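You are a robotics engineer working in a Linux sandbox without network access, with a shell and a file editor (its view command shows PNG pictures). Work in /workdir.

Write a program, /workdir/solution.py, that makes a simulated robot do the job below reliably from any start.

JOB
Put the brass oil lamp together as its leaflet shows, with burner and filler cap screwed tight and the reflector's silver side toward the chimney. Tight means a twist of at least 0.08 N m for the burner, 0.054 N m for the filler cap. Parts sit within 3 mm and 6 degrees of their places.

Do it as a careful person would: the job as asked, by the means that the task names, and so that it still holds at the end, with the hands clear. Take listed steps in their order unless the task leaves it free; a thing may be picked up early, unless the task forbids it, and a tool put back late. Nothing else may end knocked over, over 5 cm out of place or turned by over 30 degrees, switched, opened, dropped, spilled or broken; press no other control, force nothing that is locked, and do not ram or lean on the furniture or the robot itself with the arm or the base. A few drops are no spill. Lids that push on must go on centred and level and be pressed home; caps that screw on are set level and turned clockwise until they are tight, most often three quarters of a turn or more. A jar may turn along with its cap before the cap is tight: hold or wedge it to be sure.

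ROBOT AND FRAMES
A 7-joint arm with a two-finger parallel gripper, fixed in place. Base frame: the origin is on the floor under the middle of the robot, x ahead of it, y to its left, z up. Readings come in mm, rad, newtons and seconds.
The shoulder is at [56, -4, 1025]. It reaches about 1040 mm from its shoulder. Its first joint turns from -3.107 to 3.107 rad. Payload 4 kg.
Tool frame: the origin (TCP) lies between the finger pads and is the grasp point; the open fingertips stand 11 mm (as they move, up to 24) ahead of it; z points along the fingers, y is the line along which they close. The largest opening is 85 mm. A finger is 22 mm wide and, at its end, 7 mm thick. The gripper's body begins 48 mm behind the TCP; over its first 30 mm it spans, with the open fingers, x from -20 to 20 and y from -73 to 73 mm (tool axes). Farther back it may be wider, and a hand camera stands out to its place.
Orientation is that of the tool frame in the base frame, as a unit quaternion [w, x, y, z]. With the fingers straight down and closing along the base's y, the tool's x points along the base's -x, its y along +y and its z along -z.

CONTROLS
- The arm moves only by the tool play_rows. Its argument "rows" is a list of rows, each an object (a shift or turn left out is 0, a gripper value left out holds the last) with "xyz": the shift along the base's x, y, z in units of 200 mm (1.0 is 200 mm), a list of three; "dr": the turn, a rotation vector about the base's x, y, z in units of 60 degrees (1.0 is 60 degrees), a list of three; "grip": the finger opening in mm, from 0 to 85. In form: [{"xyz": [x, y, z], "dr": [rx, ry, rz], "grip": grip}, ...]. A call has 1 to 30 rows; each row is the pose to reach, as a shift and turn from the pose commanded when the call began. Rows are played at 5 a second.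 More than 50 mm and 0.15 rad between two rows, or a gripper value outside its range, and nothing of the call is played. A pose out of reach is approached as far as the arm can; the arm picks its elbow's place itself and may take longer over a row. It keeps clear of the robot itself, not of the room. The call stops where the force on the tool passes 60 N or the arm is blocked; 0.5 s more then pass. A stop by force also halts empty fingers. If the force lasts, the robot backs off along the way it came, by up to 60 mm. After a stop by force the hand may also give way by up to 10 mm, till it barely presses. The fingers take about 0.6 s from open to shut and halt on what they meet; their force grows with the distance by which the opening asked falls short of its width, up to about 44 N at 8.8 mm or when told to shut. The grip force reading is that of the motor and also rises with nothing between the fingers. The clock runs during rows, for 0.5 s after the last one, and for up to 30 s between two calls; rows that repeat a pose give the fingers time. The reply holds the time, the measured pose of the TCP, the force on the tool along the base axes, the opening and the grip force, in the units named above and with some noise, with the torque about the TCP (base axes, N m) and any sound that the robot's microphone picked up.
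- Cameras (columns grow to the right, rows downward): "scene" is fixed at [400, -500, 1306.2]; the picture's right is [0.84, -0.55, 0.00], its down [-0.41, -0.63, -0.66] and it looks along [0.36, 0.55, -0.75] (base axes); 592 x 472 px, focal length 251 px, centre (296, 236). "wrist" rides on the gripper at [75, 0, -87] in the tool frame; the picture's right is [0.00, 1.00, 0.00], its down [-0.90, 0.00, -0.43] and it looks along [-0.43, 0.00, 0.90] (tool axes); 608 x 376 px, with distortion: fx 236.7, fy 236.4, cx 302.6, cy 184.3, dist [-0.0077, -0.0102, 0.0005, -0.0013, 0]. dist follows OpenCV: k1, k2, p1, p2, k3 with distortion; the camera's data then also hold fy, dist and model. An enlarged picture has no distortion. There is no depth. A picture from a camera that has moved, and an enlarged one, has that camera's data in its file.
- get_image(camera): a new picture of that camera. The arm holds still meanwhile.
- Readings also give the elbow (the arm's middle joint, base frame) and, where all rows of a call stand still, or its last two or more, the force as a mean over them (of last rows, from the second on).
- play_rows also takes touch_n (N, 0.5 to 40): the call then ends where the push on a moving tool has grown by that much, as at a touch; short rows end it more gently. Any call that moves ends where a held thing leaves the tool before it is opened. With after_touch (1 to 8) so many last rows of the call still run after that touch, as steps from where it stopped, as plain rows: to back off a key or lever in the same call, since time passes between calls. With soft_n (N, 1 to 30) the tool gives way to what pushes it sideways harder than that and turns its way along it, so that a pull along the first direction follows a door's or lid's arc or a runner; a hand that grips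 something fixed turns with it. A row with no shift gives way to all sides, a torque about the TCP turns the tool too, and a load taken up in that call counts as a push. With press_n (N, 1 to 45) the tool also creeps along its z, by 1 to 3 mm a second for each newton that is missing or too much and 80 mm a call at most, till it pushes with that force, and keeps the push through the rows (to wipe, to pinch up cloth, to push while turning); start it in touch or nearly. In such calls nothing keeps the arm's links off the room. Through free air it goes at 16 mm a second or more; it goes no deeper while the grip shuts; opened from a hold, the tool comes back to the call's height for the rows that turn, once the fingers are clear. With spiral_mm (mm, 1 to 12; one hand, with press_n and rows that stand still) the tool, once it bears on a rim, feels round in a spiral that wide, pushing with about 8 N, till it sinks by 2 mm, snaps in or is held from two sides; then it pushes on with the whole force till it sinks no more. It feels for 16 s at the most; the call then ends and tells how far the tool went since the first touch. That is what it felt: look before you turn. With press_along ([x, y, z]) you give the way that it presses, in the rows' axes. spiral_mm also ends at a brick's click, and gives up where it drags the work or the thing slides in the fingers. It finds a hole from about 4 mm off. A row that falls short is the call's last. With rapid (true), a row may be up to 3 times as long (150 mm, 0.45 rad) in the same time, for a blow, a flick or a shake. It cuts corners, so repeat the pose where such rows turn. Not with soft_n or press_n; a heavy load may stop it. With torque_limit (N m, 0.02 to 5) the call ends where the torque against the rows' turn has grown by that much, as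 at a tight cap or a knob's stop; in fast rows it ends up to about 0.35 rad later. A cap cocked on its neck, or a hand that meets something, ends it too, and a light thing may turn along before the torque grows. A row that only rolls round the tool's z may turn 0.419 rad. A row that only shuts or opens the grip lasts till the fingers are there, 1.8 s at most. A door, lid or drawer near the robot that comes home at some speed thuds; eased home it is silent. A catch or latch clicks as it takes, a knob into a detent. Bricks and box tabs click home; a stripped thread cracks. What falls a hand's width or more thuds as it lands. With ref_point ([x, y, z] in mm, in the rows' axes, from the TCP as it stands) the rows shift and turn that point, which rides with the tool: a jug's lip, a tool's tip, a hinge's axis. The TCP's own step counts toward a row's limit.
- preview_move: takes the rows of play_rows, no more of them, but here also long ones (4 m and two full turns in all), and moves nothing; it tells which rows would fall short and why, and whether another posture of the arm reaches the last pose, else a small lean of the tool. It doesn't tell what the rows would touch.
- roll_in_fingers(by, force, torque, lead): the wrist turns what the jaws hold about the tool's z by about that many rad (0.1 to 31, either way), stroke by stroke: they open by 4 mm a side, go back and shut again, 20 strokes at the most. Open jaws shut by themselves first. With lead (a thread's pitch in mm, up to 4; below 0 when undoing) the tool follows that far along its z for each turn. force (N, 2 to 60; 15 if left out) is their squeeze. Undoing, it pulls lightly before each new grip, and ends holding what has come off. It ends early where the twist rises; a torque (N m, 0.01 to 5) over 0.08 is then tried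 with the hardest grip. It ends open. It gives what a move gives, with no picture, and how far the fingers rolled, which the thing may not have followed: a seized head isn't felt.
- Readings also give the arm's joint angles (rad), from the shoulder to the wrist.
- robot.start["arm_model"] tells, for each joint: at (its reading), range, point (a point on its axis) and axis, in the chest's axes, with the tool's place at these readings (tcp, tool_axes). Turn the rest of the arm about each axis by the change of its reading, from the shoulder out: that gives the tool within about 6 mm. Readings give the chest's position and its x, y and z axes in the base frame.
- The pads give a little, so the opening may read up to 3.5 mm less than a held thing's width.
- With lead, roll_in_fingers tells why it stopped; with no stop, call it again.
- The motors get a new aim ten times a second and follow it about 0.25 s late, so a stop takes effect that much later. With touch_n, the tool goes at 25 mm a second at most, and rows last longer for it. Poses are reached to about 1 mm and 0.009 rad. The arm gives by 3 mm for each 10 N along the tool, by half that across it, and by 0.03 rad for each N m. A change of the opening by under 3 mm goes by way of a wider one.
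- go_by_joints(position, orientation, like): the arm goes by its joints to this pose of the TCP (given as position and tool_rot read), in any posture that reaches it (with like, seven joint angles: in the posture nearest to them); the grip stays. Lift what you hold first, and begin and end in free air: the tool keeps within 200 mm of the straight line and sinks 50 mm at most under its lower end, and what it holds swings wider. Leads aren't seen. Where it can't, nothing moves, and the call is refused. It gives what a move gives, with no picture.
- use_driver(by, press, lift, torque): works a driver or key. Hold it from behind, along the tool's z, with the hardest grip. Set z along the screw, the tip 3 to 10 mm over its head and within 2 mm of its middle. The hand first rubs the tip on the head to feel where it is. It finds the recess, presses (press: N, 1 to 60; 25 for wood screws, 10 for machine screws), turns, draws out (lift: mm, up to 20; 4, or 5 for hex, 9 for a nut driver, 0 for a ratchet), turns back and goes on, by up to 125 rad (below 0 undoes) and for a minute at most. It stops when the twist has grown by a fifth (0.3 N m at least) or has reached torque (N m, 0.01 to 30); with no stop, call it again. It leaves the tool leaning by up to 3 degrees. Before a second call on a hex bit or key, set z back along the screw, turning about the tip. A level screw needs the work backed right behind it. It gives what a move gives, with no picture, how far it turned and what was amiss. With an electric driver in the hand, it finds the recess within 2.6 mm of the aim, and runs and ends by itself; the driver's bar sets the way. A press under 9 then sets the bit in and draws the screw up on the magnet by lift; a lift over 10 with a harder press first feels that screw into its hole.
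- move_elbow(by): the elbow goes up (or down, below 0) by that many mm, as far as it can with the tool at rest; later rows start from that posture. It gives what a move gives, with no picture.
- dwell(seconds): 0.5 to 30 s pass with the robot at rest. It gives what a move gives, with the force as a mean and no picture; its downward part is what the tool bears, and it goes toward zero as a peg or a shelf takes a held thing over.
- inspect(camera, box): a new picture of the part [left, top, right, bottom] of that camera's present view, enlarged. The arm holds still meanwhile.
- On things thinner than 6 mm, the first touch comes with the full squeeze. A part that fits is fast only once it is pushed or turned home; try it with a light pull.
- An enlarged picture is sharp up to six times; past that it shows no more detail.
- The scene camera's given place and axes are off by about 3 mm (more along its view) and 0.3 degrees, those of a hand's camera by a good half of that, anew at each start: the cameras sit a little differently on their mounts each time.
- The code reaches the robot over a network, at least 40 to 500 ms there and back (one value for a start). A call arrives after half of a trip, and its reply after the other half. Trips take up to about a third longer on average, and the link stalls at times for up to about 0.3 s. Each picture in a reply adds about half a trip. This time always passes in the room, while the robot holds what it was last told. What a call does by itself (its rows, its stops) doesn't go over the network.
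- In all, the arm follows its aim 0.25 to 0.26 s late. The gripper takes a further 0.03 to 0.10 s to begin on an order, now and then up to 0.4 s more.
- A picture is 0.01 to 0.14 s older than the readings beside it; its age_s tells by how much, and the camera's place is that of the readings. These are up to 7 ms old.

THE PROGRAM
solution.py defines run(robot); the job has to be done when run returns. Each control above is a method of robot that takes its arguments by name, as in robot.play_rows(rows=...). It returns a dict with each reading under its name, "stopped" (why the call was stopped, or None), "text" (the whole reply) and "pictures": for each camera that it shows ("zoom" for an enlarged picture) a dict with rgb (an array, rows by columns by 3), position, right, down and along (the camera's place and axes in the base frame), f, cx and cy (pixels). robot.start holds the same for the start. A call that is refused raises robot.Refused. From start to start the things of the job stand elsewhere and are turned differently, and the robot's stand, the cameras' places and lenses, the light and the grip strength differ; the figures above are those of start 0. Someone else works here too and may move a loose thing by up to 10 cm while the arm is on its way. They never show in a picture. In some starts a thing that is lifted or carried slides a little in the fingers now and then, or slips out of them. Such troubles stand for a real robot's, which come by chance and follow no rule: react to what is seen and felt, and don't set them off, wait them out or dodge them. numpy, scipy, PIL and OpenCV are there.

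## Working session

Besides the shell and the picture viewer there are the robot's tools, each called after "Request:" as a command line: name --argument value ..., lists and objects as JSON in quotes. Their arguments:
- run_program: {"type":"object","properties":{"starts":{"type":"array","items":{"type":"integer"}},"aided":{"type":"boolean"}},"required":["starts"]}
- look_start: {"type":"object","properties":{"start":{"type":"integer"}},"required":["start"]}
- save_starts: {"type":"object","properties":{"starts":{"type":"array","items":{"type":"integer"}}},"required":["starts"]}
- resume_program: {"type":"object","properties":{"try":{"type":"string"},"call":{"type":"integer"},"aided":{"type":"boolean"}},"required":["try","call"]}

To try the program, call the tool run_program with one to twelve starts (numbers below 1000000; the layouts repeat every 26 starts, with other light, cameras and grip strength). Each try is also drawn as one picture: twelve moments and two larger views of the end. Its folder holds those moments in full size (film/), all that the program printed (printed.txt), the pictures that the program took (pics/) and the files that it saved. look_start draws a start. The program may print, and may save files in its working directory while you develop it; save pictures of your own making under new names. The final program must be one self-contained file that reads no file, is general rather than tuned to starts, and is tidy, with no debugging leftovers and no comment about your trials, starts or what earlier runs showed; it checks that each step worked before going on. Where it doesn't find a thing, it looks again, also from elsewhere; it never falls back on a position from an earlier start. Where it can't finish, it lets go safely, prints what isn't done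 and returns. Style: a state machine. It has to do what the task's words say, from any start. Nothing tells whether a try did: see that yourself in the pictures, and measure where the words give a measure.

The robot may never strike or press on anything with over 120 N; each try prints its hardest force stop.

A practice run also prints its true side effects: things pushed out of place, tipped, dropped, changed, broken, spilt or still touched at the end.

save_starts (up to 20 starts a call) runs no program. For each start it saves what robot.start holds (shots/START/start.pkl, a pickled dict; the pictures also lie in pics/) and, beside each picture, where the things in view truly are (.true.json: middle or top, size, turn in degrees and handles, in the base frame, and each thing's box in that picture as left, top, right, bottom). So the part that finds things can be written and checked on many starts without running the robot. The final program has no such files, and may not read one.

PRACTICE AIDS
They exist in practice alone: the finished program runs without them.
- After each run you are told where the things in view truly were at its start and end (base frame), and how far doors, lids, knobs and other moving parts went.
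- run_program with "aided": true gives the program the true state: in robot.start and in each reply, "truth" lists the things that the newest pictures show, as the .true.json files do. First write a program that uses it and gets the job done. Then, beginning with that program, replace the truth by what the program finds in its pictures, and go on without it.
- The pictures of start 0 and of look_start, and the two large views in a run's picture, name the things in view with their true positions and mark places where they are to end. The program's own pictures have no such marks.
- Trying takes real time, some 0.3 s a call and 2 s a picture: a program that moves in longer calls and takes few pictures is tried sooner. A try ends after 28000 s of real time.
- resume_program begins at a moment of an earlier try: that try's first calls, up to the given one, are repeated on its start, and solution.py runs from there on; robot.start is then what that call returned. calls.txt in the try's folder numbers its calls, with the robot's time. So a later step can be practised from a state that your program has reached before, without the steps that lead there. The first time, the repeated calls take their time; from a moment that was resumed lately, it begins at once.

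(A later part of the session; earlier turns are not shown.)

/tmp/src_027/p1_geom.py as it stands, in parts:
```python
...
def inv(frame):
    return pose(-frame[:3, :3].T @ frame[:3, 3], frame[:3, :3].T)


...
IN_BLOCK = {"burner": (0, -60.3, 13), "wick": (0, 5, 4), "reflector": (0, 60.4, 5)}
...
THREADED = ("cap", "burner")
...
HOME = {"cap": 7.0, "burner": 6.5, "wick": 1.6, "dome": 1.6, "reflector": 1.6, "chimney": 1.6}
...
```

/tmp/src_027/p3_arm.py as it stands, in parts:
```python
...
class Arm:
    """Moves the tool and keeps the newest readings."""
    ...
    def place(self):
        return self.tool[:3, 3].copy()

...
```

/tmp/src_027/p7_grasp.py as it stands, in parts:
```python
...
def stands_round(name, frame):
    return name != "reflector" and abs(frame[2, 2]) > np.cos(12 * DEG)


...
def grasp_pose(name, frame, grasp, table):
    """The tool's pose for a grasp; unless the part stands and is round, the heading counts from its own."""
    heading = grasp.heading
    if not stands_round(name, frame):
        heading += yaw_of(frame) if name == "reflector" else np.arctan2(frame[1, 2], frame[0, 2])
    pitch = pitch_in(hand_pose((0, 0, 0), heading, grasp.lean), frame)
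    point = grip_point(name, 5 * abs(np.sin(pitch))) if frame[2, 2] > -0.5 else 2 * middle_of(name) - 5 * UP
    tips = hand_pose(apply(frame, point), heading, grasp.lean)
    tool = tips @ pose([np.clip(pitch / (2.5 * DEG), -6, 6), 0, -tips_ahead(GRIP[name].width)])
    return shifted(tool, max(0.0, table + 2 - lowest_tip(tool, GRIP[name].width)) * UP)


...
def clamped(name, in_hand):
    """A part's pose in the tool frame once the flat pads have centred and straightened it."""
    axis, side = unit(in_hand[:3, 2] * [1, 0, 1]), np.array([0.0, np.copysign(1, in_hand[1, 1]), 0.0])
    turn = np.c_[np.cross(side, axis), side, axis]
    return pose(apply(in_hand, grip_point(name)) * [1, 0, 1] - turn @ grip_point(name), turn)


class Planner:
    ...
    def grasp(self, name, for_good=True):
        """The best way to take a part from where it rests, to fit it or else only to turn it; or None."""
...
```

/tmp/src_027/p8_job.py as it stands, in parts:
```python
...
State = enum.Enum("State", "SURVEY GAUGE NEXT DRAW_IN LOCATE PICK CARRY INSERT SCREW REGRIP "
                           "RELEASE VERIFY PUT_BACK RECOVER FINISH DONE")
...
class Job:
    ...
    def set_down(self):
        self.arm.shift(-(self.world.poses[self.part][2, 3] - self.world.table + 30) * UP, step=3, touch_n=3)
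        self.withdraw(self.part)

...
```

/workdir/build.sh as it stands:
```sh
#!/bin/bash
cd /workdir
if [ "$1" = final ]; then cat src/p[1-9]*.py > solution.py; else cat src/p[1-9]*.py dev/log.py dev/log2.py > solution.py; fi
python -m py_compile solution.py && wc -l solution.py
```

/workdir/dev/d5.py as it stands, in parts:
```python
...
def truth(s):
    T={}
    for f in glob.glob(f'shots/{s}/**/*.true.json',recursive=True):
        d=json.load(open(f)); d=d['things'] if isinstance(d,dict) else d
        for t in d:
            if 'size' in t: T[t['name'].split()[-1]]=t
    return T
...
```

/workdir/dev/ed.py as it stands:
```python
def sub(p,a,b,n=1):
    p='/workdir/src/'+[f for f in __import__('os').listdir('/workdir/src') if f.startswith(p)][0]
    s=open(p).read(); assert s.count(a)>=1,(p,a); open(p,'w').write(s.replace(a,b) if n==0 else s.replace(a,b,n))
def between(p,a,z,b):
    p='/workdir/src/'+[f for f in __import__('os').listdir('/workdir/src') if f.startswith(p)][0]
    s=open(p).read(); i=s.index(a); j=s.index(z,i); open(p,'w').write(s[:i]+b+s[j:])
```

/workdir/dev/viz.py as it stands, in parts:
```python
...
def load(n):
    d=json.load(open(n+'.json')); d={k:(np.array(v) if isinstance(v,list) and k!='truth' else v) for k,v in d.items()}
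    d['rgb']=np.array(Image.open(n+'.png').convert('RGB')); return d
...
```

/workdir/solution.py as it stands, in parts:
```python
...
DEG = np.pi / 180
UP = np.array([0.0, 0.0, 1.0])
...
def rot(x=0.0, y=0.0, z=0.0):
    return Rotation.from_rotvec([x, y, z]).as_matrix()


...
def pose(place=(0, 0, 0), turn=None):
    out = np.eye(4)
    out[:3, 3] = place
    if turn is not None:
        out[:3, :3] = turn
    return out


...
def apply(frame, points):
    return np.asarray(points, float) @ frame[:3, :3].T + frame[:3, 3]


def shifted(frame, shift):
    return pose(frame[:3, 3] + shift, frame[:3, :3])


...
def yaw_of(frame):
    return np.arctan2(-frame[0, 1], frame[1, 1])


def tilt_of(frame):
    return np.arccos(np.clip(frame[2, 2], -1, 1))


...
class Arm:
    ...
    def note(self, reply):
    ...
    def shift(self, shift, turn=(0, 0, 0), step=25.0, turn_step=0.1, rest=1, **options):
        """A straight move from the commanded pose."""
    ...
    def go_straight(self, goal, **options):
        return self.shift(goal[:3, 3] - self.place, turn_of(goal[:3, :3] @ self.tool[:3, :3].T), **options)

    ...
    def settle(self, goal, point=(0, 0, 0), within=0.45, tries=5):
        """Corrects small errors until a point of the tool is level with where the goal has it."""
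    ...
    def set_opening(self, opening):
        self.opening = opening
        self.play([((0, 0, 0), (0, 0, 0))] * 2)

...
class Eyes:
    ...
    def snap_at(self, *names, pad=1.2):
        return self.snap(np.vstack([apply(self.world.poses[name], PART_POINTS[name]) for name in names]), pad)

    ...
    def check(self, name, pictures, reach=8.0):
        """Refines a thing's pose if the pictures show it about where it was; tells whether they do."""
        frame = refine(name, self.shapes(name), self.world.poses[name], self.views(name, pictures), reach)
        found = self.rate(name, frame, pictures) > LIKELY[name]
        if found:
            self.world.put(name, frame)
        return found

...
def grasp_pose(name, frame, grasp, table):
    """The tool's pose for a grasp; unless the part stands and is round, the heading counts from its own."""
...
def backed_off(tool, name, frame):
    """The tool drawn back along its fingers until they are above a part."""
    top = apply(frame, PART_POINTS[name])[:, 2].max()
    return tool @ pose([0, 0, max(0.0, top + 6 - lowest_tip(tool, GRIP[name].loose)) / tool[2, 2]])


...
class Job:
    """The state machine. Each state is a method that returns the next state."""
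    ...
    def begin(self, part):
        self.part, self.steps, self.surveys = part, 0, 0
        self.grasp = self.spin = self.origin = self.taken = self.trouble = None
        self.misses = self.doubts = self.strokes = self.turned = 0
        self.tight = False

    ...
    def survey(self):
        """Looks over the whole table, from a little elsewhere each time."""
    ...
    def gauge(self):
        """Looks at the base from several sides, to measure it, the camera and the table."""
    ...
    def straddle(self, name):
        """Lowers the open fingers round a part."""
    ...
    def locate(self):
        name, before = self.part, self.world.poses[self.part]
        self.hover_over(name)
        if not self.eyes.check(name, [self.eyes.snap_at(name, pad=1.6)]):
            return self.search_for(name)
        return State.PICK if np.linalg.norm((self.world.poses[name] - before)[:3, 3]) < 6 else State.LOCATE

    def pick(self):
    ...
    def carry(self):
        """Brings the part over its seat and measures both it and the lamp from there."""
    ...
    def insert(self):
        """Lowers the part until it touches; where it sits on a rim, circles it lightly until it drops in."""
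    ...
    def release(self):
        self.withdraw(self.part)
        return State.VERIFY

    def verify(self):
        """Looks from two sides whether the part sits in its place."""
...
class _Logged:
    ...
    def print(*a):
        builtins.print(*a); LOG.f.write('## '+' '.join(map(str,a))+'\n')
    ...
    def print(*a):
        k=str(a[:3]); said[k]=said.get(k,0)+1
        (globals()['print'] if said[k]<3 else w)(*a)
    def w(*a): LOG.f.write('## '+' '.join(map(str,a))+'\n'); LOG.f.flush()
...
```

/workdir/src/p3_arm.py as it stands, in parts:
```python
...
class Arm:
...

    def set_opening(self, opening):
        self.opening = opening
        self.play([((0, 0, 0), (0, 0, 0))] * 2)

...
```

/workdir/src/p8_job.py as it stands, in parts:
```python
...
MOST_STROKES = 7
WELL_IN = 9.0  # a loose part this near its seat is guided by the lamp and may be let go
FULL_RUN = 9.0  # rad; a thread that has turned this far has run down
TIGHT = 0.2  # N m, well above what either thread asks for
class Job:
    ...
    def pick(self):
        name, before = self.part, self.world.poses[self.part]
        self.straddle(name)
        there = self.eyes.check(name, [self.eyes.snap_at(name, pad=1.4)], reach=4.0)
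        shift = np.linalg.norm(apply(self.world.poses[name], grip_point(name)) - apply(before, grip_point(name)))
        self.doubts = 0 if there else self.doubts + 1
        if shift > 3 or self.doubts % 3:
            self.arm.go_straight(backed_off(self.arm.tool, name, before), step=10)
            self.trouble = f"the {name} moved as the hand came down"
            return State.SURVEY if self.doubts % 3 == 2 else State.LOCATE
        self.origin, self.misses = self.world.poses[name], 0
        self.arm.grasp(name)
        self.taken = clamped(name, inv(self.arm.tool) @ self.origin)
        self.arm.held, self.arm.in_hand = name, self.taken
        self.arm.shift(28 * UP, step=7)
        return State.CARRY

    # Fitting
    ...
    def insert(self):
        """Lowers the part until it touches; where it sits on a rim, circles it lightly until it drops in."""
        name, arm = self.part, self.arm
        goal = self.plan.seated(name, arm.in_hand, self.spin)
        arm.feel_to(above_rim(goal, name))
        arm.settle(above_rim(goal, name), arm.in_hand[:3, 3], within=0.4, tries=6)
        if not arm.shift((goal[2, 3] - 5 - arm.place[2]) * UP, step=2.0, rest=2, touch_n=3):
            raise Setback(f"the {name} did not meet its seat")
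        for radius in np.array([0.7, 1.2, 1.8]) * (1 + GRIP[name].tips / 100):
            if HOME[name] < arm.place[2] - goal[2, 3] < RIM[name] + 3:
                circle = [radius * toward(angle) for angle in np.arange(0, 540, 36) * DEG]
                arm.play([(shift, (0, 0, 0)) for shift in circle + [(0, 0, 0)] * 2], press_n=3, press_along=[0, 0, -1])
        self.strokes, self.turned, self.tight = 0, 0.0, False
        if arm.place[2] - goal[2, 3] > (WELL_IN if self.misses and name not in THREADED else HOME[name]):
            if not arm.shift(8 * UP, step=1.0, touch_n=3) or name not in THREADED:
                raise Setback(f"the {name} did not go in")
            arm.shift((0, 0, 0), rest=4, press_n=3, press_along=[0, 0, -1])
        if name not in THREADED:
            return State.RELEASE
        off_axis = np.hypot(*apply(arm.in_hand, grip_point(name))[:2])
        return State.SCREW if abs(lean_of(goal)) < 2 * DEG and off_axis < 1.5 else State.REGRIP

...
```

View /workdir/runs/028_start20/film.png

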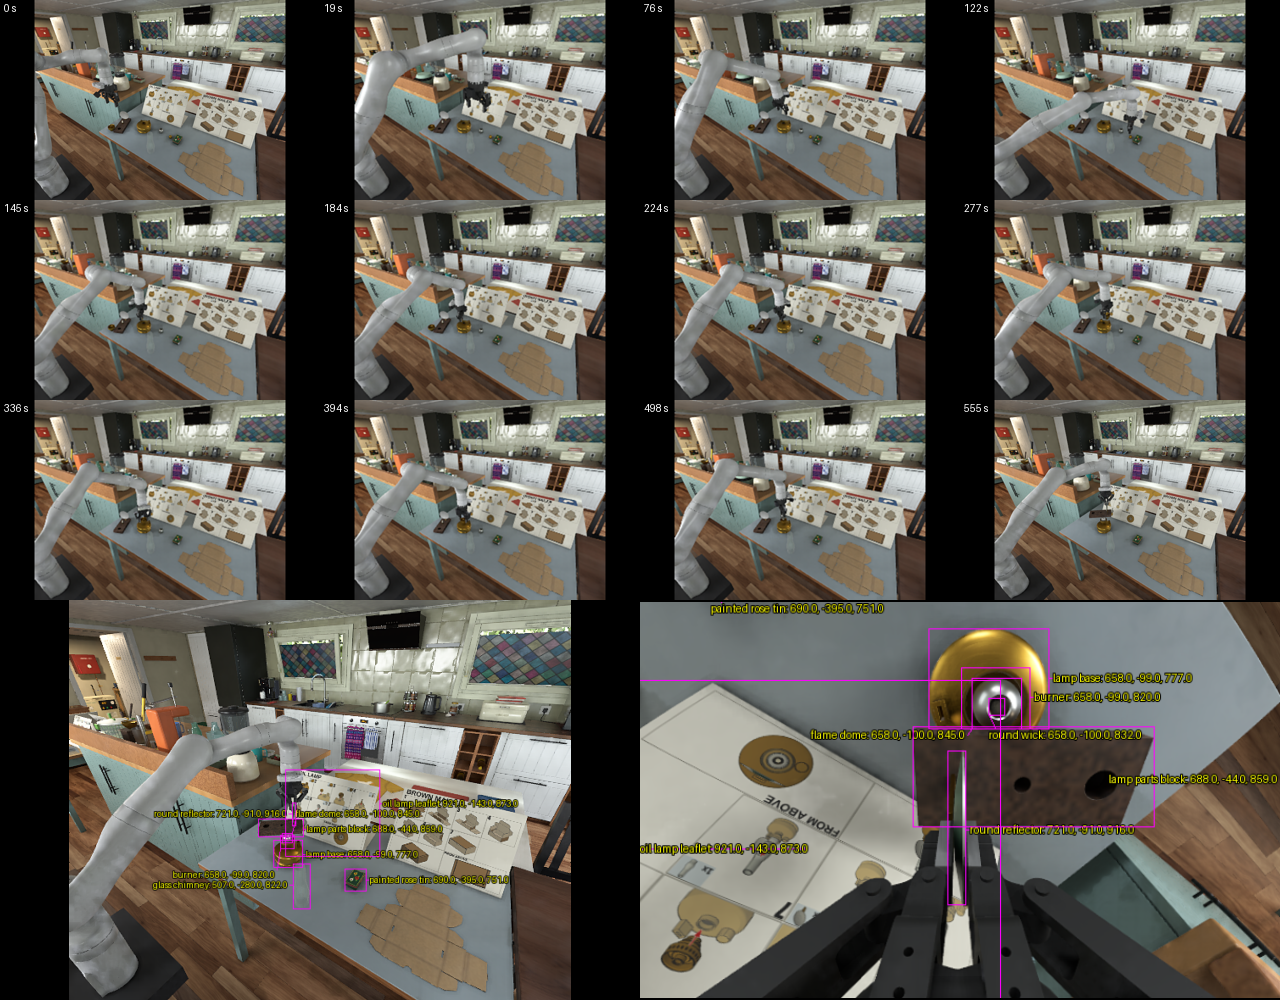

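```bash
cd /workdir && ./build.sh && cat >> solution.py <<'E'
def _run(robot):
    job=Job(robot); arm=job.arm; w=job.world
    job.survey(); job.gauge(); job.begin('reflector'); job.locate()
    def mean(s=1.5):
        r=robot.dwell(seconds=s); return np.round(r['contact_force'],2),np.round(r['ft_torque'],3),[l for l in r['text'].split('\n') if 'mean' in l]
    def B(): t=LOG.truth['block']; return t['centre'],t['yaw'],t['tilt']
    def R(): t=LOG.truth['reflector']; return t['centre'],t['yaw'],t['tilt']
    for dyaw,dy,dx,tilt in ((0,0,0,0),(0,2,0,0),(0,-2,0,0),(0,4,0,0),(0,-4,0,0),(2,0,0,0),(-2,0,0,0),(4,0,0,0),(-4,0,0,0),(0,0,0,1),(0,0,0,-1),(0,0,0,2),(0,0,0,-2),(8,0,0,0)):
        job.straddle('reflector'); job.eyes.check('reflector',[job.eyes.snap_at('reflector',pad=1.4)],4.0)
        F=w.poses['reflector']; U=pose(F[:3,3],rot(z=yaw_of(F)))
        T=grasp_pose('reflector',U,job.grasp,w.table)
        foot=U[:3,3]; T=shifted(pose(foot,rot(z=dyaw*DEG)@rot(*(tilt*DEG*U[:3,0])))@shifted(T,-foot),dy*U[:3,1])
        arm.go_straight(T,step=3); arm.settle(T)
        m0=mean(); b0=B()
        arm.set_opening(0.0); m1=mean(); b1=B()
        arm.shift(12*UP,step=4); m2=mean(); b2=B()
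        print((dyaw,dy,tilt),'tilt0 %.1f'%(tilt_of(F)/DEG),b0,b1,b2,R(),'\n    ',m0,m1[:2],m2[:2])
        arm.shift(-16*UP,step=2,touch_n=3); arm.set_opening(28.0)
        job.eyes.check('reflector',[job.eyes.snap_at('reflector',pad=1.4)],8.0)
        arm.go_straight(backed_off(arm.tool,'reflector',w.poses['reflector']),step=10)
    job.locate(); job.pick(); job.carry(); job.misses=1; job.insert()
    out=w.poses['base'][:3,1]; ax=w.poses['base'][:3,0]
    arm.held=None
    home=arm.tool.copy()
    def T():
        t=LOG.truth['reflector']; b=LOG.truth['base']; return t['tilt'], round(float((np.array(t['centre'])-b['centre'])@out),1), t['centre'][2]
    foot=apply(home@arm.in_hand,[0,0,0])
    for dy,lean,slow in ((0,0,0),(-1.5,0,0),(1.5,0,0),(-1.5,1.2,0),(1.5,1.2,0),(0,1.2,0),(-1.5,1.2,1),(1.5,1.2,1),(-3,1.5,0),(3,0,0)):
        arm.set_opening(0.0)
        arm.shift(3*UP,step=3)
        goal=pose(foot,rot(*(-ax*lean*DEG)))@shifted(home,-foot)
        arm.go_straight(shifted(goal,3*UP),step=3); arm.settle(shifted(goal,3*UP))
        arm.shift(dy*out,step=1); f=np.array(arm.reply['contact_force'])
        arm.shift(-6*UP,step=1.0,rest=2,touch_n=3)
        a=T(); f2=np.array(arm.reply['contact_force'])
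        if slow:
            for g in (7,10): arm.set_opening(float(g))
        arm.set_opening(26.0); b=T()
        arm.note(robot.dwell(seconds=5)); arm.set_opening(26.0)
        print(dy,lean,slow,'F',round(f@out,1),round(f2@out,1),f2[2],'held',a,'open',b,'later',T())
        arm.go_straight(home,step=3); arm.settle(home)
E
python -m py_compile solution.py
```

```text
1785 solution.py
```

Request:
run_program --starts '[20]' --aided true

```text
start 20: the program ran to its end; ended at 652 s after 399 calls; force stops 0; side effects: none; picture: runs/029_start20/film.png
truly, at the start (base frame, mm): lamp base middle [658.0, -99.0, 777.0], turned -130.0 degrees; round wick middle [591.0, 84.0, 767.0], turned -68.0 degrees; flame dome middle [702.0, -241.0, 757.0], turned -128.0 degrees; round reflector middle [638.0, 103.0, 803.0], turned -68.0 degrees; glass chimney middle [507.0, -280.0, 822.0], turned -179.0 degrees; filler cap middle [691.0, -334.0, 747.0], turned -103.0 degrees; burner middle [499.0, 116.0, 762.0], turned 22.0 degrees; lamp parts block middle [587.0, 83.0, 751.0], turned -68.0 degrees
truly, at the end (base frame, mm): lamp base middle [658.0, -99.0, 777.0], turned -130.0 degrees; round wick middle [590.0, 77.0, 767.0], turned -60.0 degrees; flame dome middle [702.0, -241.0, 757.0], turned -128.0 degrees; round reflector middle [690.0, -125.0, 855.0], turned -130.0 degrees; glass chimney middle [507.0, -280.0, 822.0], turned -179.0 degrees; filler cap middle [691.0, -334.0, 747.0], turned -103.0 degrees; burner middle [499.0, 116.0, 762.0], turned 22.0 degrees; oil lamp leaflet middle [921.0, -143.0, 873.0], turned -88.0 degrees; lamp parts block middle [586.0, 74.0, 751.0], turned -61.0 degrees; painted rose tin middle [690.0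, -395.0, 751.0], turned 0.0 degrees; brown mailer left inner wall middle [580.0, -494.0, 741.0], turned to -0.0 degrees (shut 90.0, open 0.0); brown mailer left wall top middle [580.0, -520.0, 741.0], turned to -0.0 degrees (shut 90.0, open 0.0)
truly, parts that move: brown mailer left inner wall turns from 90 (shut) to 0 (open) degrees: -0 at the start, -0 to -0 on the way, -0 at the end; brown mailer left wall top turns from 90 (shut) to 0 (open) degrees: -0 at the start, -0 to -0 on the way, -0 at the end; brown mailer left outer wall turns from 90 (shut) to 0 (open) degrees: -0 at the start, -0 to -0 on the way, -0 at the end; brown mailer left back ear turns from 90 (shut) to 0 (open) degrees: 0 at the start, 0 to 0 on the way, 0 at the end; brown mailer left front ear turns from 90 (shut) to 0 (open) degrees: -0 at the start, -0 to -0 on the way, -0 at the end; brown mailer left lid wing turns from 90 (shut) to 0 (open) degrees: 0 at the start, 0 to 0 on the way, 0 at the end
]), array([ 0.03, -0.05, -0.01])) (array([-0.3,  1. , -0.5]), array([ 0.02,  0.  , -0.01]))
(0, 0, -1) tilt0 1.1 ([586.0, 81.0, 751.0], -68.0, 0) ([586.0, 81.0, 751.0], -68.0, 0) ([586.0, 81.0, 751.0], -68.0, 0) ([639.0, 103.0, 815.0], -68.0, 1) 
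     (array([ 0. ,  0.2, -0.5]), array([ 0.  , -0.02, -0.01]), ['mean force: [0.05, 0.06, -0.25]']) (array([1.4, 0.1, 1.4]), array([-0.01,  0.  ,  0.04])) (array([-0.1,  0.1, -0.6]), array([0.02, 0.02, 0.  ]))
(0, 0, 2) tilt0 1.7 ([586.0, 81.0, 751.0], -68.0, 0) ([585.0, 81.0, 751.0], -68.0, 0) ([585.0, 81.0, 751.0], -68.0, 0) ([636.0, 101.0, 814.0], -68.0, 2) 
     (array([ 0.3, -0.7,  0.7]), array([ 0.  , -0.01, -0.02]), ['mean force: [-0.02, -0.13, 0.0]']) (array([0.9, 0.6, 0.2]), array([-0.04,  0.03, -0.01])) (array([-0.6, -0.6,  0.3]), array([-0.01,  0.02, -0.01]))
(0, 0, -2) tilt0 1.7 ([585.0, 81.0, 751.0], -68.0, 0) ([585.0, 81.0, 751.0], -68.0, 0) ([586.0, 80.0, 761.0], -67.0, 1) ([640.0, 102.0, 815.0], -67.0, 2) 
     (array([-0.1,  0.4,  0.1]), array([0.  , 0.  , 0.03]), ['mean force: [0.08, 0.02, -0.06]']) (array([-0.2, -0.2,  0.7]), array([ 0.04, -0.05,  0.01])) (array([-0.3,  0.9, -2.5]), array([ 0.04, -0.14,  0.03]))
(8, 0, 0) tilt0 1.8 ([585.0, 80.0, 751.0], -67.0, 0) ([588.0, 75.0, 751.0], -61.0, 0) ([587.0, 75.0, 751.0], -61.0, 0) ([637.0, 102.0, 815.0], -60.0, 0) 
     (array([-0.2,  0. ,  1.2]), array([ 0.  , -0.01,  0.01]), ['mean force: [-0.11, -0.04, 0.05]']) (array([-0.8, -0.1,  0.2]), array([-0.03,  0.03, -0.01])) (array([-0.5, -0.2, -0.6]), array([ 0.01,  0.03, -0.01]))
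0 0 0 F -0.2 0.1 -0.3 held (1, 44.0, 856.0) open (3, 41.2, 855.0) later (3, 41.2, 855.0)
-1.5 0 0 F 1.5 0.3 1.4 held (0, 44.0, 856.0) open (3, 41.2, 855.0) later (3, 41.2, 855.0)
1.5 0 0 F -2.4 0.1 0.7 held (1, 45.5, 856.0) open (3, 40.5, 855.0) later (3, 40.5, 855.0)
-1.5 1.2 0 F 2.7 0.9 1.2 held (1, 44.0, 856.0) open (3, 40.5, 855.0) later (3, 40.5, 855.0)
1.5 1.2 0 F -2.3 -1.1 -0.1 held (3, 46.2, 856.0) open (3, 41.2, 855.0) later (3, 41.2, 855.0)
0 1.2 0 F 0.4 0.2 0.2 held (2, 45.5, 856.0) open (3, 41.2, 855.0) later (3, 41.2, 855.0)
-1.5 1.2 1 F 1.8 1.1 0.9 held (2, 44.8, 856.0) open (3, 40.6, 855.0) later (3, 40.6, 855.0)
1.5 1.2 1 F -2.1 -0.1 0.7 held (2, 46.2, 856.0) open (3, 40.6, 855.0) later (3, 40.6, 855.0)
-3 1.5 0 F 3.3 0.8 0.5 held (1, 44.8, 856.0) open (3, 41.2, 855.0) later (3, 41.2, 855.0)
3 0 0 F -2.6 -1.5 0.0 held (1, 45.5, 856.0) open (3, 41.2, 855.0) later (3, 41.2, 855.0)
real 673 s, cpu 62 calls 399
```

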